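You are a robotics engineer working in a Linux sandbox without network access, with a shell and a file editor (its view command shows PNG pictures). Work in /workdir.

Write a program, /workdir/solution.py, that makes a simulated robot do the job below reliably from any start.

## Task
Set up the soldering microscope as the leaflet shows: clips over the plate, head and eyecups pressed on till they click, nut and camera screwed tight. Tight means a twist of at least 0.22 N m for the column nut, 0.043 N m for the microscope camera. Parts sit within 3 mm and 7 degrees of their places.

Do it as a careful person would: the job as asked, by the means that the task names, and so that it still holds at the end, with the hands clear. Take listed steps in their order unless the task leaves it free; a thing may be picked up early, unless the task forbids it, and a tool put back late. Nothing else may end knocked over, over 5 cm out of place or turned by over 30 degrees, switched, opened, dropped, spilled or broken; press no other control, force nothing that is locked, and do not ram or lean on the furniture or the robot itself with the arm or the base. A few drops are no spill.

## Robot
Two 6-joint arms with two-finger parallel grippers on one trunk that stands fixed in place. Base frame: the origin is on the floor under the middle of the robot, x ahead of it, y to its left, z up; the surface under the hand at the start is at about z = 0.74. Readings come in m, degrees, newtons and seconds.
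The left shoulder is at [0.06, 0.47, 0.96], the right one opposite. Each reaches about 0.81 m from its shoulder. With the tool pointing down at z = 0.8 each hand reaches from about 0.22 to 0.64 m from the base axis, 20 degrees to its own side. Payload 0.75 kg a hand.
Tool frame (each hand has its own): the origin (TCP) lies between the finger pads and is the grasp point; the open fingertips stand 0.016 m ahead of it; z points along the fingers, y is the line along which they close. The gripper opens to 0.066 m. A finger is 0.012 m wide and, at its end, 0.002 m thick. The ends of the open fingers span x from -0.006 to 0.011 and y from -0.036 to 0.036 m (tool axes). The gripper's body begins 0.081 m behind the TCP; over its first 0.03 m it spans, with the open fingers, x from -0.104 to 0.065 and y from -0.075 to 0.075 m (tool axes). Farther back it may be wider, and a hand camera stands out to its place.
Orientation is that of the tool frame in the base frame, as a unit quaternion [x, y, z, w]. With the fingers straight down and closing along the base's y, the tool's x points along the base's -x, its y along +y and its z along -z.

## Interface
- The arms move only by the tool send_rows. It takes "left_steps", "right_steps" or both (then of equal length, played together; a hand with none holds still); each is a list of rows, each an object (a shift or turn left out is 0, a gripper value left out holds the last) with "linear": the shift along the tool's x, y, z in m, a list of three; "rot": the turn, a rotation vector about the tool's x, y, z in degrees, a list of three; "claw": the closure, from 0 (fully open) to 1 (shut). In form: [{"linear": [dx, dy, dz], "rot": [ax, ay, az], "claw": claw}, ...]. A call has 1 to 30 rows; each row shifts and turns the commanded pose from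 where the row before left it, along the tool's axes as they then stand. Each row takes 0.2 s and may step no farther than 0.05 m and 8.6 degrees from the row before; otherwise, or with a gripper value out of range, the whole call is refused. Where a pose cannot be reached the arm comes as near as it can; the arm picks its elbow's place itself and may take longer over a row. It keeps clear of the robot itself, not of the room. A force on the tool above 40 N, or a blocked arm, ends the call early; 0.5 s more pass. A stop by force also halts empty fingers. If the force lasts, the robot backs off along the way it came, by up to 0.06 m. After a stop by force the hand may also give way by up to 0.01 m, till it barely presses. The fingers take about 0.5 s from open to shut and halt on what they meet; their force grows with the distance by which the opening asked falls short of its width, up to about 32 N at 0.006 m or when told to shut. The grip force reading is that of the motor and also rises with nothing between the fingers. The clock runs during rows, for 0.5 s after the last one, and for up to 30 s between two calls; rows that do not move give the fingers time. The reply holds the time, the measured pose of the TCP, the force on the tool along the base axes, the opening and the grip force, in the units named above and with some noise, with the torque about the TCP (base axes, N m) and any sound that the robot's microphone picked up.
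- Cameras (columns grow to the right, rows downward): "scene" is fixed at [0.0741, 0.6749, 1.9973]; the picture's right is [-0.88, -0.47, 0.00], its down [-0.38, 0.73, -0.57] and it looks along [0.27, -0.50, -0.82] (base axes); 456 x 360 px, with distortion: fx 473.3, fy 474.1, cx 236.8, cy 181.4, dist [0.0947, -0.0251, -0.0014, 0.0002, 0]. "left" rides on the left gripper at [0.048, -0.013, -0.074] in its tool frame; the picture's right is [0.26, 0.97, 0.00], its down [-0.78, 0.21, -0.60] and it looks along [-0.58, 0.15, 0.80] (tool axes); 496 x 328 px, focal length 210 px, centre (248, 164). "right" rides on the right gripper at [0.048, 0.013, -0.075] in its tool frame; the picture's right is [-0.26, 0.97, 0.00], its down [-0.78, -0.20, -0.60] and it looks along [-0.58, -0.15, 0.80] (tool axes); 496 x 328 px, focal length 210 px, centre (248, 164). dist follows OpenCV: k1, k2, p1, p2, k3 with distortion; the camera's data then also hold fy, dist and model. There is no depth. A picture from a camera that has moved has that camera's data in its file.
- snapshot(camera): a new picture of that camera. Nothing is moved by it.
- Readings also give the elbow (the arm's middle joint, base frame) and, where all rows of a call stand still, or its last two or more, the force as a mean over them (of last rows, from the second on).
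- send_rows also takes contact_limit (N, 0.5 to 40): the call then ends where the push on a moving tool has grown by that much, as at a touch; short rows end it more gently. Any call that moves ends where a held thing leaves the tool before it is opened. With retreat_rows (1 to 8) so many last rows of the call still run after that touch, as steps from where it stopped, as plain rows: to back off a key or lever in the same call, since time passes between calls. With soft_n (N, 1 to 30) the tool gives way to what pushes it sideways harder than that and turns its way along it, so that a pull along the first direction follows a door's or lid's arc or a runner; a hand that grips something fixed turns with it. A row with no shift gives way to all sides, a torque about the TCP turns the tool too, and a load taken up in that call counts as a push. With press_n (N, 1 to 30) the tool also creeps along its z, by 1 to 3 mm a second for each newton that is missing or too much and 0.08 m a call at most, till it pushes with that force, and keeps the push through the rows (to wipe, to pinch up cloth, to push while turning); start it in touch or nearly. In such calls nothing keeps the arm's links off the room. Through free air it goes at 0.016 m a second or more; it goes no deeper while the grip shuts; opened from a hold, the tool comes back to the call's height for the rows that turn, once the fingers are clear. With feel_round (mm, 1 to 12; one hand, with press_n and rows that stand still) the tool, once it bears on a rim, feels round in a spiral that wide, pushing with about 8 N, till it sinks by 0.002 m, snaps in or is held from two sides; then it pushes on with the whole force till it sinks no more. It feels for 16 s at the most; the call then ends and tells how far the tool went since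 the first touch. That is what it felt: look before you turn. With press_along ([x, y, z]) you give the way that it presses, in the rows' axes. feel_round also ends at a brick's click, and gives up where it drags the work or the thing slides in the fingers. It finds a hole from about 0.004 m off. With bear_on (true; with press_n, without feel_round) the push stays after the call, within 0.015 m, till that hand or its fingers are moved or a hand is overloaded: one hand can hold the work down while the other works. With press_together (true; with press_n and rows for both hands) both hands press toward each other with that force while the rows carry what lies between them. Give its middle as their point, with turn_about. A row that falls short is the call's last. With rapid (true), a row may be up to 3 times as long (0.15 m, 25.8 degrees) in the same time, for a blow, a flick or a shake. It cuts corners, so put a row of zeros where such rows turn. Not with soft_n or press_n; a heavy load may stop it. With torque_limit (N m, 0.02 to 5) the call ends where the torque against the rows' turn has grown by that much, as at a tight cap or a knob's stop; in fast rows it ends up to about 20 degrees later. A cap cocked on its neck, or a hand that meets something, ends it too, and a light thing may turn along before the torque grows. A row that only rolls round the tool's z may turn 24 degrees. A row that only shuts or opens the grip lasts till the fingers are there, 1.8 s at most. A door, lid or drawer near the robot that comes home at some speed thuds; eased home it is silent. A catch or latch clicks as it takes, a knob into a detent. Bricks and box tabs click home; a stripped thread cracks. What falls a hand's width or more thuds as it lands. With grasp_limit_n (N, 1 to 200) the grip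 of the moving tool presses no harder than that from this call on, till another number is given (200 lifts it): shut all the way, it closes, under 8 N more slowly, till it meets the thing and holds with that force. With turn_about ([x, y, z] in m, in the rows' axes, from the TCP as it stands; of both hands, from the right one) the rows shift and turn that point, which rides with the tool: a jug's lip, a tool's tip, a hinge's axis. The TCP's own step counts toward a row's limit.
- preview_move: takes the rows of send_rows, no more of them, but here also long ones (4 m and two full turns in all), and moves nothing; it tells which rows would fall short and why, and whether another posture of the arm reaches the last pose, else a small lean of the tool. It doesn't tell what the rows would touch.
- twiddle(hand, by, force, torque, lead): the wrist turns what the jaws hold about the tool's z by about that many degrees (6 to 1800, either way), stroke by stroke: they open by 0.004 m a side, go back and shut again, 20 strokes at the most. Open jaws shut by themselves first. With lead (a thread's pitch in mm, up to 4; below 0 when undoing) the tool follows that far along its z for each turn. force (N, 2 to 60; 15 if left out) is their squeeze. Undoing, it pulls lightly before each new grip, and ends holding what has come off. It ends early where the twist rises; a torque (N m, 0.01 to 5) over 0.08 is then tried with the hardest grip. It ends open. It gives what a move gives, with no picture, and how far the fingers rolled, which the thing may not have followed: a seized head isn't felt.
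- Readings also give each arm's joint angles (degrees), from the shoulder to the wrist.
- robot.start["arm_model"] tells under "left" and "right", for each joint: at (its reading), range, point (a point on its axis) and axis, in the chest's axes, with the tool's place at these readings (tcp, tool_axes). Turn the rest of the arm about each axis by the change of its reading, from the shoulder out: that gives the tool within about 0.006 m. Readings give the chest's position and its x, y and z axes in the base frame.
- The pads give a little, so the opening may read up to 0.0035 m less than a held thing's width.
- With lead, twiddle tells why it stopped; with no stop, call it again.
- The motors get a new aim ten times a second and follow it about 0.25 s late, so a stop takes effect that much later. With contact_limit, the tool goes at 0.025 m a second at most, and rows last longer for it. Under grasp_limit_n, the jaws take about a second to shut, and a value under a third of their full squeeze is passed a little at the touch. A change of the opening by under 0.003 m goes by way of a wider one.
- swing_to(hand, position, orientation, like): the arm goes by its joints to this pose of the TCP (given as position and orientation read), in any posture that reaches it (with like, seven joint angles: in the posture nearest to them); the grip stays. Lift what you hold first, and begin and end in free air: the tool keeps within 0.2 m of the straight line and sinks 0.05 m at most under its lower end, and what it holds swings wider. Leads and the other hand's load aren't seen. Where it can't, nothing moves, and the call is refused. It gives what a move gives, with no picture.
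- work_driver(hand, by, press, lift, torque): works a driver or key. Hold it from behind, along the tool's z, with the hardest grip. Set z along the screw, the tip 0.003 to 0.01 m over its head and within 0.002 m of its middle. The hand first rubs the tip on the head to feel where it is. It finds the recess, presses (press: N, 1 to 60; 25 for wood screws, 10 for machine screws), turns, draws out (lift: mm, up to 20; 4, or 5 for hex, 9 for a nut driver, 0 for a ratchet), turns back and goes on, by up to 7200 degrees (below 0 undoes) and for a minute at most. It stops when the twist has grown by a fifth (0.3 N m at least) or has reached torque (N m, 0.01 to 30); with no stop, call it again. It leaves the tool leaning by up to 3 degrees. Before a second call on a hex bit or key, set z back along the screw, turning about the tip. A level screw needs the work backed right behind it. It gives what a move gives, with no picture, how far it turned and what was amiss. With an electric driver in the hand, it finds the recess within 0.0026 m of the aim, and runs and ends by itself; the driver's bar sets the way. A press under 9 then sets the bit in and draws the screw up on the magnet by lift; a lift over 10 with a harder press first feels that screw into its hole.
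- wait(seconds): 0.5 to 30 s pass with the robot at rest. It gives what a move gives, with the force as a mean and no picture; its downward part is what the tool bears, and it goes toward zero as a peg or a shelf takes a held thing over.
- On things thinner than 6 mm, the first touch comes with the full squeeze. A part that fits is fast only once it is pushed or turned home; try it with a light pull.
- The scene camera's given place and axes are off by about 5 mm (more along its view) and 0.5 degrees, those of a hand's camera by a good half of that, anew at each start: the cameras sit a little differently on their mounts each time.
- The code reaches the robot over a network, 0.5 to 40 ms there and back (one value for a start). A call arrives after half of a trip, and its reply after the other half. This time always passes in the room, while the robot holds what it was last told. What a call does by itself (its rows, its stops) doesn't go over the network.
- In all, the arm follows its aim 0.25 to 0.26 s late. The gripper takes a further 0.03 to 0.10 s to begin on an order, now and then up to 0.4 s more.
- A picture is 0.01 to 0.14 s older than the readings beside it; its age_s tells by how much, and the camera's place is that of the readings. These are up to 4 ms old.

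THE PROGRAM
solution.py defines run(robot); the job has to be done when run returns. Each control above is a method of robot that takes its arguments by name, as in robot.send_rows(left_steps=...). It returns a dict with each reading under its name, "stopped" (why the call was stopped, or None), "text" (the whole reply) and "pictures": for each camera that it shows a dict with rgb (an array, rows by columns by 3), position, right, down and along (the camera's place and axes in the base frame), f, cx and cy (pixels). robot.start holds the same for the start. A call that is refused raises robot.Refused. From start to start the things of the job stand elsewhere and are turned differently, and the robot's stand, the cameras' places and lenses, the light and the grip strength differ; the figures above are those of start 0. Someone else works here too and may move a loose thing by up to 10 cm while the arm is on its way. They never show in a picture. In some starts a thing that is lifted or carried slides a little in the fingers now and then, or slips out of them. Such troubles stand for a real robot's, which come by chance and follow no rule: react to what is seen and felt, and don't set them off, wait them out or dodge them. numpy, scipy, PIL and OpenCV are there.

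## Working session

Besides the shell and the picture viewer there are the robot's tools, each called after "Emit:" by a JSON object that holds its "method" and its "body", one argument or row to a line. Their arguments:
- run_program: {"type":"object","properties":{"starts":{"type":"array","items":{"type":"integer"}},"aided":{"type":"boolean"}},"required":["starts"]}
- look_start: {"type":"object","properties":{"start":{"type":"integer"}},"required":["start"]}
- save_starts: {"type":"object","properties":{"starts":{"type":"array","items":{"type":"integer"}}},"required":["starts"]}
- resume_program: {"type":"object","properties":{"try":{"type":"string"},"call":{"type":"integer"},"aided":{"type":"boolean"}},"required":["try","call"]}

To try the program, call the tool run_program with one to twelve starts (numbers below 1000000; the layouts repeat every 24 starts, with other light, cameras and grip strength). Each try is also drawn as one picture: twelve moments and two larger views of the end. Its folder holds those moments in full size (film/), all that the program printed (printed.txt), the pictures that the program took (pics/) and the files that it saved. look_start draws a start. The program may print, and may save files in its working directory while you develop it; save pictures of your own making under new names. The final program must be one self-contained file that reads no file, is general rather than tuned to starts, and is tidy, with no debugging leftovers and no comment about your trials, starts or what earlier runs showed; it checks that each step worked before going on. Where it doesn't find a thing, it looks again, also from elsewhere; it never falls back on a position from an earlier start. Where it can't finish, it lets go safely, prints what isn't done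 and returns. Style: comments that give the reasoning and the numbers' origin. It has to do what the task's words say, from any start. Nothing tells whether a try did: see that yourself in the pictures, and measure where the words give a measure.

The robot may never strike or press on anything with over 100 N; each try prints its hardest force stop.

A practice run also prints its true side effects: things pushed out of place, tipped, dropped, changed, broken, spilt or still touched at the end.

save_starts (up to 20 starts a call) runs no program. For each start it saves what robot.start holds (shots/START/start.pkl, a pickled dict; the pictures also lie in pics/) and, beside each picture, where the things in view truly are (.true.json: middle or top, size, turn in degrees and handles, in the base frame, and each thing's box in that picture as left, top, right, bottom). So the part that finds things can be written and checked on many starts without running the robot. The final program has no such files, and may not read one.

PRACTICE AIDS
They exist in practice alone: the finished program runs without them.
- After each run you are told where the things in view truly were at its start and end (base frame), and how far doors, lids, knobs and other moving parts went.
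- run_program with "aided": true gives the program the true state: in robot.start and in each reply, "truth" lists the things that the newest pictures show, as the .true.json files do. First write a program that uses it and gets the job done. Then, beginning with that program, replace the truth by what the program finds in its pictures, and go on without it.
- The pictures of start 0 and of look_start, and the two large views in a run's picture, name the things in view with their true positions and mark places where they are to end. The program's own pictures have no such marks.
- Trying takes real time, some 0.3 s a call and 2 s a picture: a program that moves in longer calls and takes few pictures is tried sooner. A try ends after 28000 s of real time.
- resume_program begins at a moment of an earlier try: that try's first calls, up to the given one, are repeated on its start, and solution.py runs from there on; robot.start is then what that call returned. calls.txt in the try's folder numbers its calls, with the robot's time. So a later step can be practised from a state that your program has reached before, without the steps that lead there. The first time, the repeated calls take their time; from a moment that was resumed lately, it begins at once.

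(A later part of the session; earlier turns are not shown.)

```bash
cd /workdir && cat src/k_skills.py src/f_scene.py
```

```text
# ---------------------------------------------------------------- taking a part up

class Lost(Trouble):
    """A part is not where it was believed to be."""


def observe(arm, loose, earlier=(), slid=1.0, reaches=(5, 3, 2)):
    """Takes a picture and fits the camera, the loose things and the held part to it; `slid` scales how far
    that part may have moved in the fingers. Returns the view and the share of edges found of each thing."""
    scene, view, part = arm.scene, arm.look(), arm.held
    # Work shifts the stand on the board and swings the focus arm on its column, each with all that it bears.
    bases = {scene.stand: information(scene.stand.T, (0.3, 0.3, 0.01), (0.01, 0.01, 0.15))}
    bases.update({thing: information(thing.T, 0.05, (0.03, 0.03, 0.3)) for thing in scene.parts if thing.shape is ARM and thing.mounted})
    view.info, loose = view.info / 2, {**bases, **loose}
    if part is not None:
        in_hand = Thing(part.shape, inv(arm.cal.mount) @ arm.hold)
        view.near.append(in_hand)
        # The pads fix it across them, and it turns most easily about the line between them.
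        loose[in_hand] = information(inv(arm.cal.mount), (slid, 0.4, slid), (0.5 + 0.7 * slid, 2.5 * slid, 0.5 + 0.7 * slid),
                                     in_hand.T[:3, :3] @ arm.pinch)
    marks = scene.marks + [thing for thing in scene.parts if thing.mounted]
    found = fit([*earlier, view], [thing for thing in scene.things if thing is not part], loose, marks, reaches)
    arm.local = view.T @ inv(arm.cal.tool(view.q) @ arm.cal.mount)
    if part is not None:
        arm.hold, found[part] = arm.cal.mount @ in_hand.T, found[in_hand]
        part.T = arm.tool() @ arm.hold
    return view, found


def lose(scene, part, how):
    scene.parts.remove(part)
    part.fasten(None)
    return Lost(f"the {part.name} {how}")


def sight(arm, part, shift_mm, turn_deg, reaches, earlier=()):
    """Fits a part that may be off by so much; returns the view and the share of the part's edges found."""
    view, found = observe(arm, {part: information(part.T, shift_mm, turn_deg, part.T[:3, :3] @ part.shape.middle)},
                          earlier, reaches=reaches)
    return view, found[part][0]


def locate(arm, part, earlier=()):
    """Refines a part's pose from near by, or finds that it has gone. A mounted one can only turn and rise."""
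    if part.mounted:
        part.settle(part.offset()[1])
        return sight(arm, part, 1, (1, 1, 12), (10, 6, 3, 2))[0]
    before = part.T.copy()
    for doubt in ((2, 5, (7, 4, 2, 2)), (6, 12, (16, 10, 5, 3, 2))):
        view, share = sight(arm, part, *doubt, earlier)
        if share > 0.5:
            return view
        part.T = before.copy()
    raise lose(arm.scene, part, "is not where it was")


def is_seated(arm, part):
    """Whether a part that was let go sits in its place. One picture tells little of depth and tilt, so a
    free fit that strays still counts if the part fits the picture as well in its seat."""
    height = part.short if part.tight else 0
    freely = sight(arm, part, 2, 4, (7, 4, 2, 2))[1]
    seen, (aside, up, tilt, turned) = part.T.copy(), part.offset()
    part.settle(height)
    if not (freely > 0.45 and aside < 2.5 * MM and abs(up - height) < 2.5 * MM and tilt < 5):
        if sight(arm, part, 0.8, (1, 1, 3), (4, 2, 2))[1] < max(freely - 0.07, 0.4):
            part.fasten(None)
            part.T = seen
            locate(arm, part)
            return False
        turned = part.offset()[3]
        part.settle(height)
    if part.shape is CLIP and abs(turned) > 4:          # nothing holds it to its direction
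        part.fasten(None)
    return part.mounted


def widest_opening(arm, part, tools):
    """How far the fingers can be open at these poses without coming much nearer to the part's neighbours."""
    q, openings = arm.angles(np.array(tools)), np.minimum(part.width + np.array([60, 24, 16, 12, 9]) * MM, arm.WIDEST)
    if np.isnan(q).any():
        raise NoWay(f"the {arm.side} arm does not reach the {part.name}")
    gaps = np.array([arm.gaps(q, opening, skip=[part], tips=2 * MM).min() for opening in openings])
    return openings[np.argmax(gaps >= min(gaps.max() - 0.5 * MM, 8 * MM))]


def close_in(arm, part, aim, opening=None):
    """Brings the open fingers round a part, to the pose that `aim` gives for where it is seen."""
    def tool(back):
        tips = apply(aim(), hand_balls(part.width)[:, :3])
        low = (tips[:, 2] - arm.scene.ground(tips)).min()
        return moved(aim(), max(1 * MM - low, 0) * EZ) @ at(z=-back)

    wide = opening or widest_opening(arm, part, [tool(45), tool(20)])
    if wide < arm.opening - 3 * MM:
        arm.grip(wide)
    arm.travel(tool(45))
    if wide > arm.opening + 3 * MM:
        arm.grip(wide)
    planned = part.T.copy()
    first = locate(arm, part)
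    if np.linalg.norm(apply(part.T, part.skin) - apply(planned, part.skin), axis=1).max() > 9 * MM:
        raise Trouble(f"the {part.name} lies otherwise than it seemed to")
    arm.engaged = part
    arm.line(tool(20), 8 * MM)
    locate(arm, part, [first])
    narrower = opening or min(widest_opening(arm, part, [tool(10), tool(0)]), part.width + 24 * MM)
    if narrower < arm.opening - 3 * MM:
        arm.grip(narrower)
    arm.reach(tool(8), 5 * MM)
    if arm.reach(tool(0), 3 * MM) > 3.5 * MM:
        raise Trouble(f"the fingers do not get round the {part.name}")


def close_on(arm, part):
    arm.grip(0)
    if not -5 * MM < arm.opening - part.width < 2.5 * MM:
        raise Trouble(f"the fingers missed the {part.name}")


def withdraw(arm):
    """Opens the fingers and backs them away from a part."""
    part, here = arm.engaged, arm.tool()
    opening = min(widest_opening(arm, part, [here, here @ at(z=-15)]), part.width + 16 * MM)
    arm.held = None
    if arm.opening < opening - 2 * MM:
        arm.grip(opening)
    arm.slack.forget(1)
    arm.engaged = None
    arm.line(here @ at(z=-12), 4 * MM, free=False)
    arm.line(here @ at(z=-40), 12 * MM)


def take(arm, part, grasp):
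    """Grasps a part and lifts it clear."""
    close_in(arm, part, lambda: part.T @ grasp.T)
    # Closing centres the part between the pads and squares it to them; along them it stays as it was.
    seen = difference(inv(arm.tool()) @ part.T @ pose(None, grasp.pinch), inv(grasp.T) @ pose(None, grasp.pinch))
    hold = twist(inv(grasp.T) @ pose(None, grasp.pinch), seen * [1, 0, 1, 0, 1, 0]) @ pose(None, -grasp.pinch)
    close_on(arm, part)
    arm.held, arm.hold, arm.pinch, arm.source, arm.retried = part, hold, grasp.pinch, part.T, 0
    arm.slack.forget(1)
    lift_clear(arm)
    check_hold(arm, {}, 1.5)


def lift_clear(arm):
    """Draws the held part out of its seat, or up from the bench and from what holds it there."""
    part = arm.held
    aside, up, tilt, _ = part.offset()
    if aside < 8 * MM and tilt < 20 and -5 * MM < up < part.entry + 10 * MM:
        arm.line(moved(arm.tool(), (part.entry + 20 * MM - up) * part.seat[:3, 2]), 5 * MM, free=False)
    elif apply(part.T, part.skin)[:, 2].min() < TABLE_Z + 35 * MM:
        arm.hoist(30 * MM)


def check_hold(arm, loose, slid):
    """Makes sure that the part is still in the fingers, and measures how."""
    part, hold = arm.held, arm.hold
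    poses_before = {thing: thing.T for thing in loose}
    if arm.opening > part.width - 7 * MM:
        for scale, reaches in ((slid, (6, 3, 2)), (5, (20, 12, 6, 3, 2))):
            arm.hold = hold
            for thing, T in poses_before.items():
                thing.T = T
            if observe(arm, loose, slid=scale, reaches=reaches)[1][part][0] > 0.45:
                return
        arm.hold = hold
        return
    arm.held = arm.engaged = None
    raise lose(arm.scene, part, "slipped out of the fingers")


# ---------------------------------------------------------------- putting it in its place

class Placing:
    """A held part on its way into a seat or onto a rest. Heights are measured from there along the way in."""

    def __init__(self, arm, site, final):
        self.arm, self.part, self.site, self.final = arm, arm.held, site, final
        self.parent = self.part.parent if final else arm.scene.stand
        self.entry, self.short = site.run - 22 * MM, self.part.short * final
        costs = site.rate(arm, site.T @ site.variants @ inv(arm.hold), margin=0)
        if costs.min() == np.inf:
            raise NoWay(f"as it is held, the {self.part.name} cannot be put there")
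        self.on_parent = inv(self.parent.T) @ site.T @ site.variants[costs.argmin()]
        self.way_on_parent = self.parent.T[:3, :3].T @ site.way

    @property
    def goal(self):
        return self.parent.T @ self.on_parent

    @property
    def way(self):
        return self.parent.T[:3, :3] @ self.way_on_parent

    @property
    def height(self):
        return (self.part.T[:3, 3] - self.goal[:3, 3]) @ self.way

    def tool(self, height, aside=(0, 0), spin=0):
        return moved(self.goal @ shift(*aside) @ turn(EZ, spin), height * self.way) @ inv(self.arm.hold)

    def look(self, slid):
        """Higher up, the play of the seats below adds up; the part that takes this one is fitted within that play."""
        parent, loose = self.parent, {}
        if parent.shape not in (STAND, ARM):
            parent.settle()
            loose = {parent: information(parent.T, (0.7, 0.7, 0.4), (0.4, 0.4, 1), parent.T[:3, :3] @ parent.shape.middle)}
        check_hold(self.arm, loose, slid)

    def approach(self):
        self.arm.travel(self.tool(self.entry + 22 * MM))
        self.look(1.5)
        self.arm.line(self.tool(self.entry + 9 * MM), 5 * MM)
        self.look(0.5)

    def touch(self):
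        self.arm.line(self.tool(self.entry + 3.5 * MM), 2.5 * MM)
        self.arm.line(self.tool(self.entry - 5.5 * MM), 2 * MM, free=False)

    def enter(self):
        """Lowers the part past the seat's mouth. On the rim it is stirred; if that fails, it is lifted and aimed anew."""
        arm, inside = self.arm, max(self.entry - 2.8 * MM, self.short + 1.0 * MM)
        for attempt in range(5):
            self.touch()
            if self.height > inside:
                self.stir(3 + attempt / 2, (2 + attempt / 2) * MM)
            if self.height < inside:
                return
            arm.line(self.tool(self.entry + 9 * MM), 4 * MM, free=False)
            self.look(1)
        raise Trouble(f"the {self.part.name} does not go in")

    def lower(self):
        """Slides the part down until it stops; a key finds its slot by a twist to and fro."""
        arm = self.arm
        if self.height > self.short + 14 * MM:
            arm.line(self.tool(self.short + 9 * MM), 8 * MM, free=False)
        arm.line(self.tool(self.short - 3 * MM), 3 * MM, free=False)
        for attempt in range(4):
            self.look(0.7)
            if self.height < self.short + np.clip(self.entry / 5, 2 * MM, 4 * MM):
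                return
            self.stir(3 + attempt, (1 + attempt) * MM, 0 if self.part.round else 3 + attempt)
            arm.line(self.tool(max(self.height - 9 * MM, self.short - 3 * MM)), 3 * MM, free=False)
        raise Trouble(f"the {self.part.name} sticks")

    def stir(self, newtons, radius, spin=0.0, turns=2):
        """Presses while the hand circles about the aim and twists to and fro; the soft arm lets the seat guide the part."""
        u = np.arange(1, 7 * turns + 2) / (7 * turns + 1)
        swell, angle = np.minimum(1, 2.5 * np.sin(np.pi * u)), 2 * np.pi * turns * u
        path = self.arm.angles(np.array([self.tool(self.height, k * radius * np.array([np.cos(a), np.sin(a)]), k * spin * np.sin(1.5 * a))
                                         for k, a in zip(swell, angle)]))
        if np.isnan(path).any():
            raise NoWay(f"the {self.arm.side} arm does not reach that far")
        self.arm.play(path, push=self.arm.torque(path, -newtons * self.way, np.zeros(3)), free=False)

    def click(self):
        """Sets the part on its catch, squares it there and presses harder and harder until the catch is heard."""
        arm, before = self.arm, self.arm.snaps
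        for attempt in range(3):
            self.touch()
            self.look(0.7)
            for _ in range(3):
                on_rim = self.height > self.entry - 1.3 * MM
                if arm.snaps > before or not on_rim and abs(self.part.offset()[3]) < 2:
                    break
                self.stir(2, 2 * MM * on_rim, turns=1 + on_rim)
                self.look(2)
            for newtons in (2, 5, 9, 13, 16, 19, 21, 23, 24):
                if arm.snaps == before:
                    self.stir(newtons, 0, turns=1)
            self.stir(1, 0, turns=1)
            self.look(1.5)
            if arm.snaps > before or self.height < 0.8 * MM:
                return
            arm.line(self.tool(self.entry + 9 * MM), 4 * MM, free=False)
            self.look(1.5)
        raise Trouble(f"the {self.part.name} does not click")


# ---------------------------------------------------------------- what stands where

TABLE_Z, BOARD_THICKNESS = 0.74, 8 * MM


class Trouble(Exception):
    """A step went wrong; the text says how."""


class NoWay(Trouble):
    """An arm cannot get somewhere; nothing has moved."""


class Scene:
    """Everything known on the table, and how near the arms come to it."""

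    def __init__(self, chest):
        self.trunk = Thing(TRUNK, pose(None, chest), "trunk")
        self.table, self.board, self.holders, self.stand = self.fixed = [
            Thing(shape, np.eye(4), name)
            for shape, name in ((TABLE, "table"), (BOARD, "board"), (HOLDERS, "holders"), (STAND, "stand"))]
        self.marks = self.fixed[1:]
        self.leaflet = None
        self.parts, self.arms = [], []

    def set_board(self, T):
        for thing in self.fixed:
            thing.T = T.copy()

    @property
    def things(self):
        return self.fixed + [self.trunk] + [t for t in [self.leaflet] + self.parts if t is not None]

    def use(self, arm):
        """One arm works at a time; the other waits beyond its reach."""
        for other in self.arms:
            if other is not arm:
                other.park()
        return arm

    def ground(self, points):
        """The height of the table, the board or the stand's foot under each point."""
        x, y, _ = np.abs(apply(inv(self.board.T), points)).T
        return TABLE_Z + np.select([(x < 0.11) & (y < 0.08), (x < 0.145) & (y < 0.38)], [28 * MM, BOARD_THICKNESS], 0)

    def clearance(self, points, radii, skip=(), leeway=0.0, horizon=30 * MM):
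        """For sets of balls (sets, balls, 3): each set's least distance from all things but those skipped.
        `leeway` is added to a ball's distance from the table and the board; none counts as more than `horizon`."""
        flat = points.reshape(-1, 3)
        radii, leeway = (np.broadcast_to(values, points.shape[:2]).ravel() for values in (radii, leeway))
        gap, lowest = np.full(len(flat), horizon), flat[:, 2] - radii - horizon
        if self.table not in skip:              # other furniture adjoins the table at the same height
            gap = np.minimum(gap, flat[:, 2] - radii - TABLE_Z + leeway)
        for thing in self.things[1:]:
            if thing in skip:
                continue
            low, high = thing.bounds()
            near = np.flatnonzero(lowest < high[2])
            reach = radii[near] + horizon
            for axis in (1, 0):
                within = (flat[near, axis] > low[axis] - reach) & (flat[near, axis] < high[axis] + reach)
                near, reach = near[within], reach[within]
            if len(near):
                distance = thing.shape.distance(apply(inv(thing.T), flat[near])) - radii[near]
                gap[near] = np.minimum(gap[near], distance + leeway[near] * (thing is self.board))
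        return gap.reshape(points.shape[:2]).min(1, initial=horizon)
```

```bash
cd /workdir && cat src/g_arm.py
```

```text
# ---------------------------------------------------------------- knowing where a hand truly is

class Calibration:
    """What lies between the motors' readings and the true poses of tool and camera: the place of
    the arm's foot, an offset in each joint and the camera's seat on the gripper."""

    def __init__(self, chain, mount):
        self.chain, self.given = chain, mount
        self.samples = []
        # The stated errors of joints (some degrees) and mount (some mm); the foot's allowance
        # also takes up the scene camera's error in placing the board.
        self.prior = np.zeros((18, 18))
        self.prior[:6, :6] = information(np.eye(4), 12, 0.8)
        self.prior[6:12, 6:12] = np.eye(6) / (2 * DEG) ** 2
        self.prior[12:, 12:] = information(mount, (3, 3, 6), 0.3)
        self.spread = np.linalg.inv(self.prior)
        self.set(np.zeros(18))

    def set(self, values):
        foot = pose(None, self.chain.shoulder)
        self.values, self.offsets = values, values[6:12]
        self.base, self.mount = twist(foot, values[:6]) @ inv(foot), twist(self.given, values[12:])

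    def tool(self, q):
        return self.base @ self.chain.forward(q + self.offsets)

    def slopes(self, q):
        """How the camera's pose changes with each of the 18 values."""
        T = self.tool(q)
        eye, J = (T @ self.mount)[:3, 3], np.zeros((6, 18))
        J[:, :6] = np.eye(6)
        J[:3, 3:6] = np.cross(eye - self.chain.shoulder, np.eye(3))
        J[:, 6:12] = np.kron(np.eye(2), self.base[:3, :3]) @ self.chain.jacobian(q + self.offsets, apply(inv(self.base), eye))
        J[:, 12:] = np.kron(np.eye(2), T[:3, :3])
        return J

    def doubt(self, q):
        """Covariance of the camera's pose as the readings give it."""
        J = self.slopes(q)
        return J @ self.spread @ J.T + UNMODELLED

    def learn(self, views):
        """Takes in views whose cameras were fitted to the scene. Those that disagree with the rest count little."""
        self.samples = [v for v in self.samples if v not in views] + list(views)
        for _ in range(4):
            held, pull = self.prior.copy(), -self.prior @ self.values
            for view in self.samples:
                J, miss = self.slopes(view.q), difference(view.T, self.tool(view.q) @ self.mount)
                weight = np.linalg.inv(view.covariance + UNMODELLED)
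                if len(self.samples) > 3:
                    weight /= 1 + miss @ weight @ miss / 20
                held, pull = held + J.T @ weight @ J, pull + J.T @ weight @ miss
            self.spread = np.linalg.inv(held)
            self.set(self.values + self.spread @ pull)


UNMODELLED = np.diag([0.4 * MM] * 3 + [0.1 * DEG] * 3) ** 2      # the scatter that the 18 values leave


# ---------------------------------------------------------------- moving a soft arm

STIFFNESS = np.array([43, 265, 227, 10, 37, 10.0])      # N m per radian of each joint's servo


class Slack:
    """A joint comes to rest short of its command: by its sag under the arm's weight and a load, and by friction
    against the way it last went. A Kalman filter for each joint follows sag, friction and a rest,
    beginning with the values that slow sweeps of the joints give."""

    SCATTER = np.array([0.1, 0.13, 0.18, 0.14, 0.19, 0.18]) * DEG       # what no model foretells of one move

    def __init__(self):
        self.state = np.array([[0, 0.157, 0.157, 0, 0, 0], [0.17, 0.78, 0.3, 0.2, 0.2, 0.18], [0] * 6]).T * DEG
        self.spread = np.array([np.diag([0.01, 0.04 + 0.1 * half / DEG, 0.05]) ** 2 * DEG ** 2 for half in self.state[:, 1]])

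    def terms(self, weight, load, way):
        loaded = np.where(np.arange(6) == 1, 0.55 + 0.07 * np.abs(weight + load), 1)       # the shoulder rubs more under load
        return np.stack([weight, -way * loaded, np.ones_like(way)], -1)

    def lag(self, weight, load, way):
        return (self.terms(weight, load, way) * self.state).sum(-1) + load / STIFFNESS

    def forget(self, amount):
        """In another posture, or with another load, the rest is another."""
        self.spread += np.diag([0, 0.015, 0.06]) ** 2 * DEG ** 2 * amount

    def reset(self):
        self.state[:, 2] = self.spread[:, 2] = self.spread[:, :, 2] = 0
        self.spread[:, 2, 2] = (0.06 * DEG) ** 2

    def learn(self, weight, load, way, lag):
        h = self.terms(weight, load, way)
        surprise = np.clip(lag - self.lag(weight, load, way), -0.7 * DEG, 0.7 * DEG) * np.abs(way)
        # A surprise far beyond the scatter means that the command has shifted, as it may with a fixed thing in the fingers.
        self.spread[:, 2, 2] += np.maximum(surprise ** 2 - (2 * self.SCATTER) ** 2, 0) / 2
        pull = np.einsum("jab,jb->ja", self.spread, h)
        gain = pull / ((pull * h).sum(1) + self.SCATTER ** 2)[:, None] * np.abs(way)[:, None]
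        self.state += gain * surprise[:, None]
        self.spread -= gain[:, :, None] * pull[:, None, :]


class Arm:
    WIDEST = 66 * MM

    def __init__(self, robot, side, scene):
        self.robot, self.side, self.scene = robot, side, scene
        self.chain = Chain(robot.start["arm_model"][side], scene.trunk.T[:3, 3])
        self.held = self.hold = self.pinch = None       # a part, its pose in the tool's axes and its point between the pads
        self.source, self.retried = None, 0     # where that part lay, and how often placing it went wrong
        self.bound_for_seat = False             # or for a rest
        self.engaged = None                     # the part that the fingers are round
        self.snaps = 0                          # how many catches were heard to take
        self.strength = 7.8                     # N m that the shoulder lifts surely; friction stalls it from 8 on
        self.read(robot.start)
        self.cal = Calibration(self.chain, inv(self.chain.forward(self.q)) @ View(robot.start["pictures"][side]).T)
        self.slack = Slack()
        self.command = self.resting()           # the joint angles last asked for
        self.local = np.eye(4)                  # what the latest picture adds to the calibration
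        outward = np.sign(self.chain.shoulder[1])
        self.parking = np.array([25 * outward, -25, 100, 0, 90, 0]) * DEG

    # -------- readings

    def read(self, reply):
        self.reply = reply
        self.snaps += any(sound in reply.get("heard", "") for sound in ("snap", "click"))
        T = pose(Rotation.from_quat(reply[self.side + "_orientation"]).as_matrix(), reply[self.side + "_position"])
        coarse = np.array(reply[self.side + "_joint angles"])[Chain.MOVING] * DEG * self.chain.signs
        # The pose is read more finely than the joints, and agrees with them except near a singular posture.
        fine = self.chain.solve(T, coarse)
        self.q = fine if fine is not None and np.abs(fine - coarse).max() < 1.5 * DEG else coarse
        self.opening = reply[self.side + "_gripper_width"]
        if self.held is not None:
            self.held.T = self.tool() @ self.hold

    def tool(self, q=None):
        return self.local @ self.cal.tool(self.q if q is None else q)

    def angles(self, T):
        """Joint readings at which the tool is truly at these poses, the wrist bent the usual way."""
        return self.chain.solve_all(inv(self.local @ self.cal.base) @ T)[..., 0, :] - self.cal.offsets

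    def room(self, q):
        """Degrees left to a joint's stop or to a straight wrist, at which its rolls would race."""
        return np.minimum(self.chain.room(q), np.nan_to_num(np.degrees(q[..., 4]) - 8, nan=-99))

    def look(self):
        view = View(self.robot.snapshot(camera=self.side)["pictures"][self.side])
        view.arm, view.q = self, self.q.copy()
        view.near = [Thing(finger_shape(self.opening), inv(self.cal.mount), "fingers")]
        self.expect(view)
        return view

    def expect(self, view):
        """Puts a view's camera where the readings have it."""
        view.T = self.cal.tool(view.q) @ self.cal.mount
        view.prior, view.info = view.T.copy(), np.linalg.inv(self.cal.doubt(view.q))

    # -------- commands

    def call(self, method, **arguments):
        try:
            reply = method(**arguments)
        except self.robot.Refused as refusal:
            raise NoWay(f"the {self.side} arm refused a move: {refusal}")
        self.read(reply)
        if reply["stopped"]:
            self.command = self.q               # a stop sets the command to the measured pose
            self.slack.reset()
            raise Trouble(f"the {self.side} arm was stopped: {reply['stopped']}")

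    def torque(self, q, force, point):
        """What a force at a point of the held part puts on each joint."""
        point = (self.chain.forward(q) @ self.hold @ np.r_[point, 1])[..., :3]
        return force @ self.chain.jacobian(q, point)[..., :3, :]

    def weights(self, q):
        """The joints' torques from the arm's own weight and from that of the held part."""
        load = 0 * q if self.held is None else self.torque(q, -9.81 * self.held.mass * EZ, self.held.shape.middle)
        return self.chain.weight(q), load

    def spare(self, q, part):
        """N m that the shoulder has left for rising with a part in the hand. Its sag shows the arm to weigh 0.73 of the typical."""
        reach = np.linalg.norm((self.chain.forward(q)[..., :3, 3] - self.chain.shoulder)[..., :2], axis=-1)
        return self.strength - 0.73 * self.chain.weight(q)[..., 1] - (0 if part is None else 9.81 * part.mass * reach)

    def resting(self):
        """The command under which the arm stays as it is and presses on nothing."""
        return self.q - self.slack.lag(*self.weights(self.q), np.zeros(6))

    def anchor(self):
        """Rows are steps from the last command; this makes that command known. For free air only."""
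        self.slack.reset()
        command = self.resting()
        T = self.chain.forward(command)
        self.call(self.robot.swing_to, hand=self.side, position=T[:3, 3].tolist(),
                  orientation=Rotation.from_matrix(T[:3, :3]).as_quat().tolist(), like=list(self.reply[self.side + "_joint angles"]))
        self.command = command

    def rows_to(self, commands):
        """The rows that take the command through these joint angles."""
        last, rows = self.command, []
        for command in commands:
            whole = difference(self.chain.forward(command), self.chain.forward(last))
            pieces = int(max(np.linalg.norm(whole[:3]) / 0.046, np.linalg.norm(whole[3:]) / (8.2 * DEG))) + 1
            along = self.chain.forward(np.linspace(last, command, pieces + 1))
            steps = [inv(a) @ b for a, b in zip(along, along[1:])]
            rows += [{"linear": D[:3, 3].tolist(), "rot": (rotvec(D[:3, :3]) / DEG).tolist()} for D in steps]
            last = command
        self.command = last
        return rows

    def send(self, rows, **limits):
        for first in range(0, len(rows), 30):
            self.call(self.robot.send_rows, **{self.side + "_steps": rows[first:first + 30]}, **limits)

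    def play(self, path, push=np.zeros((1, 6)), free=True):
        """Leads the joints along a path of readings, one a row. `push` is a torque (N m, per row and
        joint) that they are to exert on top. A joint with less far to go than its scatter is left in
        the middle of its friction, where it stays put."""
        path = np.atleast_2d(path)
        ways, way, reached = [], np.clip(push[-1] / 0.2, -1, 1), self.q
        for q in path:
            going = np.abs(q - reached) > 0.6 * Slack.SCATTER
            way, reached = np.where(going, np.sign(q - reached), way), np.where(going, q, reached)
            ways.append(way)
        weight, load = self.weights(path)
        self.send(self.rows_to(path - self.slack.lag(weight, load - push, np.array(ways))))
        if free:
            self.slack.learn(*self.weights(self.q), way, self.q - self.command)

    def straight(self, T, step):
        """The joints' path for a straight move of the tool, `step` m a row."""
        here = self.tool()
        whole = difference(T, here)
        count = int(max(np.linalg.norm(whole[:3]), 0.2 * np.linalg.norm(whole[3:])) / step) + 1
        path = self.angles(np.array([twist(here, whole * k / count) for k in range(1, count + 1)]))
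        if np.isnan(path).any() or np.abs(np.diff(np.vstack([self.q, path]), axis=0)).max() > 40 * DEG:
            raise NoWay(f"the {self.side} arm does not reach that far")
        return path

    def line(self, T, step=15 * MM, free=True):
        self.play(self.straight(T, step), free=free)

    def hoist(self, rise):
        """Lifts the held part straight up. Where that is too much for the shoulder, elbow and wrist do it, tilting the part a little."""
        if self.spare(self.q, self.held) > 0:
            return self.line(moved(self.tool(), rise * EZ), 8 * MM)
        path = [self.q]
        while len(path) <= 6 and self.room(path[-1]) > 2:
            J = self.chain.jacobian(path[-1]) * np.outer([1, 1, 1, 0.04, 0.04, 0.04], np.arange(6) != 1)
            path.append(path[-1] + np.linalg.lstsq(J, np.r_[rise / 6 * EZ, 0, 0, 0], rcond=1e-6)[0])
        self.play(path)

    def reach(self, T, step):
        """A straight move that is corrected once if need be. Returns the distance that is left."""
        for _ in range(2):
            self.line(T, step)
            miss = np.linalg.norm(self.tool()[:3, 3] - T[:3, 3])
            if miss < 1.6 * MM:
                break
        return miss

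    def grip(self, opening, newtons=200):
        """Sets the fingers; the joints are eased first, or the jolt would set them sliding."""
        claw = float(np.clip(1 - opening / self.WIDEST, 0, 1))
        self.send(self.rows_to([self.resting()]) + [{"claw": claw}], grasp_limit_n=newtons)

    # -------- keeping clear

    def gaps(self, q, opening, cargo=None, skip=(), tips=0.0):
        """For postures (n, 6): how near the hand, the forearm and points that ride with the tool come to anything.
        The fingertips, whose place is known best, may be granted more, most of all at the ground, which they may touch."""
        T, joints, _ = self.chain.frames(q + self.cal.offsets)
        balls = hand_balls(round(opening, 3))
        if cargo is not None:
            balls = np.vstack([balls, np.c_[cargo, np.zeros(len(cargo))]])
        links = np.concatenate([np.linspace(joints[:, 2], joints[:, 4], 8, axis=1),
                                np.linspace(joints[:, 1], joints[:, 2], 6, axis=1)[:, 3:5]], 1)
        points = np.concatenate([carry(T, balls[:, :3]), links], 1)
        granted = np.r_[tips * (balls[:, 2] > 0), np.zeros(links.shape[1])]
        radii = np.r_[balls[:, 3], [32 * MM] * links.shape[1]] - granted
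        return self.scene.clearance(apply(self.local @ self.cal.base, points), radii, skip, 2 * granted)

    def route(self, goal, margin=16 * MM):
        """A path of readings to the goal: the shortest way over raised postures that keeps clear.
        The margin covers the lag at full speed; a narrow way is gone slowly and does with less."""
        cargo = None if self.held is None else apply(self.hold, self.held.skin)

        def gaps(q):
            return self.gaps(q, self.opening, cargo, [self.held])

        def extent(a, b):
            return np.abs(b - a) @ [0.5, 0.45, 0.35, 0.12, 0.2, 0.08]       # how far the hand's parts go, at most

        nodes = [self.q, goal]
        for q in (self.q, goal):
            T = self.tool(q)
            inward = unit((self.chain.shoulder - T[:3, 3]) * [1, 1, 0])
            nodes += [self.angles(moved(T, up * EZ + back * inward))
                      for up, back in ((.04, 0), (.1, 0), (.2, 0), (.05, .05), (.12, .1), (.25, .15))]
            nodes += [np.r_[q[0], self.parking[1:3], q[3:]], np.r_[q[0], self.parking[1:]]]
        if self.spare(self.q, self.held) < 0.2:             # folding the hand inward relieves the shoulder
            waist, shoulder, elbow, roll, pitch, spin = self.q
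            for raised, folded in grid([6, 14, 30], [25, 50, 75, 100]) * DEG:
                wrist = [roll * 0.5 ** (folded / (25 * DEG)), min(pitch + folded, 120 * DEG), spin]
                nodes += [np.r_[waist, shoulder - back, max(elbow - raised, 23 * DEG) + back, wrist] for back in (0, 25 * DEG)]
        nodes = np.array(nodes[:2] + [q for q in nodes[2:] if self.room(q) > 3])
        own = gaps(nodes)
        length = np.array([[extent(a, b) + 0.03 for b in nodes] for a in nodes])
        legs = {}
        while True:
            total, before = dijkstra(length, indices=0, return_predecessors=True)
            if not np.isfinite(total[1]) and margin > 7 * MM:
                return self.route(goal, 0.63 * margin)
            if not np.isfinite(total[1]):
                raise NoWay(f"the {self.side} arm finds no free way")
            stops = [1]
            while stops[0] != 0:
                stops.insert(0, before[stops[0]])
            for a, b in zip(stops, stops[1:]):
                if (a, b) not in legs:
                    u = np.linspace(0, 1, int(length[a, b] / 0.015) + 2)
                    q = nodes[a] + u[:, None] * (nodes[b] - nodes[a])
                    need = np.full(len(u), margin)
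                    for end, far in ((a, u), (b, 1 - u)):
                        if end < 2:             # next to a tight start or goal less has to do
                            need = np.minimum(need, own[end] - 2 * MM + 6 * margin * far * length[a, b])
                    legs[a, b] = q, gaps(q)
                    stalls = q[-1, 1] < q[0, 1] and self.spare(q, self.held).min() < 0
                    if stalls or (legs[a, b][1] < need).any():
                        length[a, b] = np.inf
                        break
            else:
                return np.vstack([self.paced(*legs[leg]) for leg in zip(stops, stops[1:])])

    def paced(self, q, gaps):
        """Rows along a leg: full speed in the open, slower near things, at both ends and for a laden shoulder that rises."""
        T = self.chain.forward(q)
        steps = np.array([difference(b, a) for a, b in zip(T, T[1:])])
        cost = np.maximum(np.linalg.norm(steps[:, :3], axis=1) / 0.04, np.linalg.norm(steps[:, 3:], axis=1) / (7.5 * DEG))
        cost = np.maximum(cost, np.abs(np.diff(q, axis=0)).max(1) / (12 * DEG))
        cost = np.maximum(cost, -np.diff(q[:, 1]) / DEG / (1 + 2.2 * np.maximum(self.spare(q[1:], self.held), 0)))
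        cost = np.r_[0, np.cumsum(cost * np.clip(28 * MM / np.maximum(gaps[1:], MM), 1, 2.5) + 1e-9)]
        count = int(cost[-1]) + 2
        sizes = np.minimum(1, 0.5 + np.minimum(np.arange(count), np.arange(count)[::-1]))
        marks = np.cumsum(sizes) / sizes.sum() * cost[-1]
        return np.stack([np.interp(marks, cost, column) for column in q.T], 1)

    def travel(self, goal, anchored=True):
        """Goes through free air to a posture, or to the posture for a pose."""
        self.local = np.eye(4)
        goal = self.angles(goal) if goal.ndim == 2 else goal
        if self.room(goal) < 0:
            raise NoWay(f"the {self.side} arm does not reach that far")
        path = self.route(goal)
        if anchored:
            self.anchor()
        self.slack.forget(1)
        try:
            self.play(path, free=False)
        except Trouble:
            self.strength -= 0.2 * (self.spare(self.q, self.held) < 1)          # it may have stalled
            raise
        if np.abs(self.q - goal).max() > 4 * DEG:
            raise Trouble(f"the {self.side} arm fell short")

    @property
    def parked(self):
        return np.abs(self.q - self.parking).max() < 4 * DEG

    def park(self):
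        if not self.parked:
            self.travel(self.parking)
```

```bash
cd /workdir && cat src/da_kit.py src/d_shapes.py src/a_geom.py
```

```text
# ---------------------------------------------------------------- the leaflet's steps

def about(height, axis, degrees):
    return at(z=height) @ turn(axis, degrees) @ at(z=-height)


ANY_SIDE, SQUARE = range(0, 360, 15), (0, 90, 180, 270)
PAD_MIDDLE, FINGERTIP = 3, 16.2                 # the pads' middle along the tool's x and their end along its z, mm
LEANS = np.r_[-165:-60:15, -60:61:10, 75:181:15, -45, 45]


class Part(Thing):
    """A loose part and how it is mounted. Lengths are given in mm.

    key:     the colour by which it is looked for
    mass:    in kg, from the arm's sag under it
    seat:    the thing that takes it, and its pose there
    entry:   how far above that pose it first meets its seat
    width:   what the fingers close on
    grips:   points (x, z) to pinch it at, each with the fingertips' reach past that point; the best first
    sides:   the directions in which the fingers can lean
    spins:   turns about its axis that change nothing; `flip`: a turn over that changes nothing
    twins:   poses that a picture may confuse with the true one
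    short:   how far above its place it stops until it is pressed or screwed home
    tight:   the twist in N m that it is to be screwed to; with none, one that stops short has to click
    """

    def __init__(self, name, shape, key, mass, seat, entry, width, grips, sides=(0,), spins=(0,), flip=None, twins=(),
                 short=0.0, tight=None):
        super().__init__(shape, np.eye(4), name)
        self.key, (self.parent, self.on_parent), self.entry, self.width = key, seat, entry * MM, width * MM
        self.mass, self.spins, self.flip, self.twins = mass, turns(EZ, spins), flip, np.array(twins)
        self.short, self.tight, self.round = short * MM, tight, len(spins) > 4
        self.skin, self.done = shape.surface(80)[0], False
        self.grasps = self.admitted([Grasp(rank, grip, side, lean)
                                     for rank, grip in enumerate(grips) for side in sides for lean in LEANS])

    @property
    def seat(self):
        return self.parent.T @ self.on_parent

    @property
    def mounted(self):
        return self.base is not None

    def offset(self):
        """How far it is from its seat: aside and up in m, tilted and turned in degrees."""
        D = inv(self.seat) @ self.T
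        if self.flip is not None and D[2, 2] < 0:
            D = D @ self.flip
        turned = 0 if self.round else wrap(heading(D[:, 0]), 360 / len(self.spins))
        return np.hypot(*D[:2, 3]), D[2, 3], angle_between(D[:3, 2], EZ), turned

    def settle(self, height=0.0):
        """A seat fixes place and tilt better than a picture does; only the turn about the axis is kept as seen."""
        turned = 0 if self.shape is ZOOM else heading((inv(self.seat) @ self.T)[:, 0])      # a key holds the zoom body
        self.T = self.seat @ shift(z=height) @ turn(EZ, turned)
        self.fasten(self.parent)

    def admitted(self, grasps):
        """Those grasps in which the fingers, shut or open, meet the part with their pads alone."""
        skin = self.shape.surface(500)[0]
        x, y, z = np.moveaxis(carry(np.linalg.inv([grasp.T for grasp in grasps]), skin) / MM, -1, 0)
        left, right, inner, outer = (np.interp(z, FINGER_SECTIONS[:, 0], column) for column in FINGER_SECTIONS.T[1:])
        beyond = np.abs(y) - self.width / MM / 2
        swept = (z < FINGERTIP + 1) & (x > left - 0.5) & (x < right + 0.5) & (beyond > inner + 0.6) & (beyond < outer + 8)
        return [grasp for grasp, bad in zip(grasps, swept.any(1) | (z < -70).any(1)) if not bad]


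class Grasp:
    """The tool's pose in a part's axes. The fingers close across the part's axis and lean from it."""

    def __init__(self, rank, grip, side, lean):
        x, z, reach = grip
        self.rank, self.lean, self.pinch = rank, lean, np.array([x, 0, z]) * MM
        self.T = at(x, 0, z) @ turn(EZ, side) @ turn(EY, 180 - lean) @ at(-PAD_MIDDLE, 0, reach - FINGERTIP)
        self.cost = 0.7 * rank + min(abs(lean) / 25, 2 + abs(lean) / 90)


def kit(stand):
    """The parts in the leaflet's order."""
    def column(height):
        return stand, at(65, 0, height)

    def clip(y):
        leaf = turn(EZ, heading((-25, -y)))     # from its hole toward the plate's middle
        return Part("stage clip", CLIP, STEEL, 0.01, (stand, at(-15, y, 10.4) @ leaf), 9.4, 13, [(0, 27, 2.5)], ANY_SIDE,
                    twins=[about(19.8, EX, 180)])

    def eyepiece(mouth):
        return Part("eyepiece", EYEPIECE, BLACK, 0.06, (head, mouth @ at(z=-21)), 21, 29.8, [(0, 33, 6), (0, 35, 4)],
                    spins=ANY_SIDE, twins=[about(32, EX, 180)])

    def cup(under):
        return Part("eyecup", CUP, GREEN, 0.01, (under, at(z=42.9)), 7.1, 35.4, [(0, 9, 4), (0, 10.5, 3)],
                    spins=ANY_SIDE, twins=[about(7.8, EX, 180)], short=2.5)

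    plate = Part("stage plate", PLATE, BLUE, 0.03, (stand, at(-40, 0, 19.8)), 2.4, 60, [(0, 7, 2.5), (0, 7.5, 1.5)],
                 spins=ANY_SIDE, flip=about(5, EX, 180))
    spacer = Part("long spacer", SPACER, BLACK, 0.05, column(33.8), 136.2, 34, [(0, 62, 8), (0, 50, 8), (0, 37, 8)],
                  spins=SQUARE, flip=about(37.5, EX, 180))
    arm = Part("focus arm", ARM, BLACK, 0.2, column(108.8), 61.2, 44.6, [(-10, 40, 8), (-5, 38, 8), (0, 30, 8)], (0, 180))
    collar = Part("red collar", COLLAR, RED, 0.01, column(158.8), 11.2, 34.2, [(0, 7, 3), (0, 8.5, 2)],
                  spins=SQUARE, flip=about(6.1, EX, 180))
    nut = Part("column nut", NUT, BLACK, 0.02, column(170.8), 13.7, 37.4, [(0, 10.5, 3.5), (0, 12, 2.5)],
               spins=ANY_SIDE, flip=about(8.35, EX, 180), short=8, tight=0.22)
    light = Part("ring light", LIGHT, YELLOW, 0.04, (arm, at(-105, 0, -6.1)), 19.5, 58.8, [(0, 25, 2.5), (0, 26, 1.5)], spins=ANY_SIDE)
    zoom = Part("zoom body", ZOOM, BLACK, 0.2, (arm, at(-105, 0, -10.8)), 33.7, 57, [(0, 57, 6), (0, 66, 8)], ANY_SIDE)
    head = Part("microscope head", HEAD, BLACK, 0.15, (zoom, at(z=81.6)), 8.4, 29.6, [(11, 50, 8), (11, 53, 5)], ANY_SIDE,
                short=5)
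    eyepieces = [eyepiece(mouth) for mouth in EYE_TUBES]
    adapter = Part("camera adapter", ADAPTER, NAVY, 0.05, (head, at(11, 0, 37.4)), 21, 29.8, [(0, 38, 8), (0, 41, 4)],
                   spins=ANY_SIDE, twins=[about(35.7, EX, 180)])
    camera = Part("microscope camera", CAMERA, RED, 0.08, (adapter, at(z=51.4)), 4.9, 39.2, [(0, 27, 8)], spins=SQUARE,
                  twins=[about(25.3, *way) for way in ((EX, 90), (EX, -90), (EY, 90), (EY, -90), (EX, 180))], short=2.4, tight=0.043)
    return [plate, clip(50), clip(-50), spacer, arm, collar, nut, light, zoom, head,
            *eyepieces, *map(cup, eyepieces), adapter, camera]


# The kit, in mm, as measured in close pictures. Each part stands as it will when mounted, x away
# from the robot, its origin on its axis at its lowest point; the stand and the board share theirs.
TABLE = Shape(block(400, 600, -40, -8, TABLE_BLUE, at(205)))
BOARD = Shape(prism([(0, 0, 0, -8, BROWN), (145, 380, 0, -8, BROWN), (145, 380, 0, 0, GREY), (0, 0, 0, 0, GREY)]))
HOLDERS = Shape(*[tube(12, 15.5, 0, 11.2, BLACK, at(-105, y)) for y in (-150, -215, -280)],
                tube(18.1, 21.4, 0, 13.2, BLACK, at(90, -160)),
                *[tube(2.8, 6.4, 0, 11.5, BLACK, at(-70, y)) for y in (255, 305)])
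STAND = Shape(block(110, 80, 0, 12.7, WHITE, corner=12, bevel=2), block(104.1, 74.1, 10, 19.8, WHITE),
              tube(30.4, 34, 18, 22.2, BLACK, at(-40)),
              *[rod(2.7, 18, 19.85, HOLE, at(-15, y), sides=16) for y in (50, -50)],
              block(20.8, 20.8, 18, 33.8, WHITE, at(65), corner=3, bevel=0.8),
              block(10.9, 10.9, 30, 170, STEEL, at(65), corner=1, bevel=1.5),
              rod(3.8, 165, 184.5, STEEL, at(65), sides=20))
LEAFLET = Shape(block(1, 210, 0, 297, WHITE, turn(EY, 30)))
PLATE = Shape(lathe([(0, 0, BLUE), (28.8, 0, BLUE), (30, 1.2, BLUE), (30, 9.4, BLUE), (29.4, 10, BLUE), (0, 10, BLUE)]))
CLIP = Shape(lathe([(0, 0, STEEL), (1.5, 0, STEEL), (2.4, 1.2, STEEL), (2.4, 22, STEEL), (0, 22, STEEL)], sides=20),
             rod(6.5, 18.8, 32, STEEL, bevel=1, sides=24), block(21, 3.4, 19.4, 20.2, STEEL, at(21)))
SPACER = Shape(sleeve(11.5, 17, 75, BLACK, 3, 0.5, 1.5))
ARM = Shape(sleeve(11.3, 22.3, 50, WHITE, 3, 0.8, 1.2), block(17.1, 18.9, 0, 43.3, WHITE, at(-38.3), 3, 1.5),
            *[rod(16.4, 19.4, 34.7, BLACK, at(-38, 0, 23.7) @ turn(EX, a), bevel=1) for a in (90, -90)],
            block(12, 16, 0, 13.35, WHITE, at(-66)), tube(24.2, 33.1, 0, 13.4, WHITE, at(-105), 1.5),
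            *[block(4.2, 2.5, 10, 29.3, WHITE, at(-67.6, y)) for y in (7.3, -7.3)])
COLLAR = Shape(sleeve(11.6, 17.1, 12.2, RED, 3.6, 0.8, 1.5))
NUT = Shape(tube(4.2, 18.7, 0, 16.7, BLACK))
LIGHT = Shape(tube(17.9, 23.6, 0, 20, BLACK), tube(17.9, 29.4, 20, 28.8, YELLOW, lead=1.5))
BARREL = (rod(17, 0, 35, BLACK), rod(28.2, 34.2, 80.4, WHITE, bevel=1), rod(28.5, 51.6, 69.6, BLACK),
          lathe([(0, 78, STEEL), (17.4, 78, STEEL), (17.4, 88.6, STEEL), (16.4, 89.6, STEEL), (12.9, 89.6, GLASS), (0, 89.6, GLASS)]))
ZOOM, KEYLESS = Shape(*BARREL, block(8, 3.7, 34.5, 43.2, BLACK, at(32.6))), Shape(*BARREL)
EYE_TUBES = [at(-31.8, y, 65.1) @ turn(EY, -30) for y in (31, -31)]          # their mouths
HEAD = Shape(tube(17.8, 26.6, 0, 12, BLACK), block(25.9, 47, 11, 36.4, WHITE, corner=8.3, bevel=1.5),
             tube(12, 14.8, 33, 58.4, STEEL, at(11), 1.4),
             *[solid for T in EYE_TUBES
               for solid in (tube(12, 14.8, -20.8, 0, BLACK, T, 1.2), rod(14.8, -42, -20.8, WHITE, T))])
SHANK = lathe([(0, 0, STEEL), (10.6, 0, STEEL), (11.6, 1, STEEL), (11.6, 22, STEEL), (0, 22, STEEL)])
EYEPIECE = Shape(SHANK, rod(14.9, 21, 42.9, BLACK, bevel=0.7), rod(12.2, 40, 50, BLACK, bevel=1))
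CUP = Shape(lathe([(12.6, 0, GREEN), (15.8, 0, GREEN), (17.8, 15, GREEN), (14.1, 15.7, GREEN), (12.6, 15.7, GREEN),
                   (12.6, 0, GREEN)]))
ADAPTER = Shape(SHANK, rod(14.9, 21, 50.4, NAVY, bevel=0.7),
                lathe([(0, 48, STEEL), (12.1, 48, STEEL), (12.1, 55.6, STEEL), (11.4, 56.3, STEEL), (7.9, 56.3, GLASS),
                       (0, 56.3, GLASS)]))
CAMERA = Shape(tube(12.7, 15.9, 0, 9.7, STEEL), block(19.6, 19.6, 8.8, 41.8, RED, corner=2.9, bevel=0.8))

# The robot's own cross beam with the arms' feet and the camera's mast, in the chest's axes.
TRUNK = Shape(block(120, 610, -190, -125, BLACK, at(50)), rod(30, -125, 1000, BLACK, at(-30), sides=8),
              *[rod(75, -125, 40, BLACK, at(60, y), sides=8) for y in (470, -470)])

# A finger's sections in tool axes, mm: z, least and greatest x, inner and outer y beyond half the opening.
FINGER_SECTIONS = np.array([(-76, -24, 24, 6, 27), (-50, -25, 31, 5.5, 27), (-36, -19.5, 21, 4.6, 23),
                            (16.2, -1.6, 8.5, 0, 1.6)])


def finger_corners(sections, opening, grown=0.0):
    """Both fingers' corners in mm: (finger, section, corner, 3)."""
    z, x0, x1, y0, y1 = (sections + np.array([0, -1, 1, -1, 1]) * grown).T
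    one = np.stack([np.c_[x, y + opening / MM / 2, z] for x, y in ((x1, y1), (x0, y1), (x0, y0), (x1, y0))], 1)
    return np.array([one, one[:, ::-1] * [1, -1, 1]])


def finger_shape(opening):
    """What the fingers hide from the hand's camera, with a small allowance."""
    solids = []
    for rings in finger_corners(FINGER_SECTIONS, opening, 0.7):
        caps = rings[[0, -1]].mean(1, keepdims=True).repeat(4, 1) + [0, 0, 0.7]
        solids.append(Solid(np.concatenate([caps[:1], rings, caps[1:]]), [FINGER] * (len(rings) + 1)))
    return Shape(*solids)


@functools.lru_cache(maxsize=200)
def hand_balls(opening):
    """The gripper as balls (x, y, z, radius) in tool axes, in m."""
    heights = [16.2, 13, 9, 4, -2, -9, -17, -26, -36, -44, -52, -64]
    sections = np.array([[np.interp(z, FINGER_SECTIONS[:, 0], column) for column in FINGER_SECTIONS.T] for z in heights])
    corners = finger_corners(sections, opening)
    fingers = np.concatenate([corners, (corners[:, :, [0, 2]] + corners[:, :, [1, 3]]) / 2], 2).reshape(-1, 3)
    bracket = apply(turn(EY, 25), grid((-14, 0, 14), (-17, 0, 17), (-6, 6))) + [-89, 0, -111]
    groups = [(fingers, 0), (grid((-17, 0, 17), np.linspace(-66, 66, 9), [-86]), 12),
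              (grid([55], (-13, 13), [-80]), 13), (bracket, 10), (grid((-55, -35), [0], [-115]), 20),
              (grid([-8], [0], (-125, -150, -175, -200)), 34)]
    return np.vstack([np.c_[points, np.full(len(points), radius)] for points, radius in groups]) * MM
import functools
import itertools
import time

import cv2
import numpy as np
from scipy.ndimage import map_coordinates
from scipy.sparse.csgraph import dijkstra
from scipy.spatial.transform import Rotation

MM = 0.001
DEG = np.pi / 180
EX, EY, EZ = np.eye(3)


# ---------------------------------------------------------------- rigid motions

def unit(v):
    v = np.asarray(v, float)
    return v / (np.linalg.norm(v, axis=-1, keepdims=True) + 1e-12)


def rot(vec):
    """Rotation matrix of a rotation vector in radians."""
    return cv2.Rodrigues(np.asarray(vec, float).reshape(3, 1))[0]


def rotvec(R):
    return Rotation.from_matrix(R).as_rotvec()


def pose(R=None, p=(0, 0, 0)):
    T = np.eye(4)
    if R is not None:
        T[:3, :3] = R
    T[:3, 3] = p
    return T


def shift(x=0.0, y=0.0, z=0.0):
    return pose(None, (x, y, z))


def turn(axis, degrees):
    return pose(rot(np.asarray(axis, float) * degrees * DEG))


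def inv(T):
    return pose(T[:3, :3].T, -T[:3, :3].T @ T[:3, 3])


def apply(T, points):
    return np.asarray(points) @ T[:3, :3].T + T[:3, 3]


def moved(T, by):
    """T carried along a vector of the outer frame."""
    return pose(T[:3, :3], T[:3, 3] + by)


def twist(T, step):
    """T shifted by step[:3] and turned about its own origin by step[3:], both in outer axes."""
    return pose(rot(step[3:]) @ T[:3, :3], T[:3, 3] + step[:3])


def difference(A, B):
    """The step for which twist(B, step) is A."""
    return np.r_[A[:3, 3] - B[:3, 3], rotvec(A[:3, :3] @ B[:3, :3].T)]


def angle_between(a, b):
    return np.degrees(np.arccos(np.clip(np.dot(unit(a), unit(b)), -1, 1)))


def wrap(degrees, period=360.0):
    return (degrees + period / 2) % period - period / 2


def align(a, b):
    """The least rotation that takes direction a to direction b."""
    a, b = unit(a), unit(b)
    axis = np.cross(a, b)
    if np.linalg.norm(axis) < 1e-9:
        axis = np.cross(a, EX if abs(a[0]) < 0.9 else EY)
    return rot(unit(axis) * np.arccos(np.clip(a @ b, -1, 1)))


def heading(v):
    return np.degrees(np.arctan2(v[1], v[0]))



def poses(R, p):
    """Many poses from rotations (..., 3, 3) and places (..., 3)."""
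    T = np.zeros(np.broadcast_shapes(np.shape(R)[:-2], np.shape(p)[:-1]) + (4, 4))
    T[..., :3, :3], T[..., :3, 3], T[..., 3, 3] = R, p, 1
    return T


def turns(axis, degrees):
    return poses(Rotation.from_rotvec(np.outer(degrees, axis), degrees=True).as_matrix(), np.zeros(3))


def carry(T, points):
    """Points (p, 3) under each of many poses (n, 4, 4): (n, p, 3)."""
    return points @ T[:, :3, :3].transpose(0, 2, 1) + T[:, None, :3, 3]


def grid(*lines):
    return np.array(list(itertools.product(*lines)), float)
```

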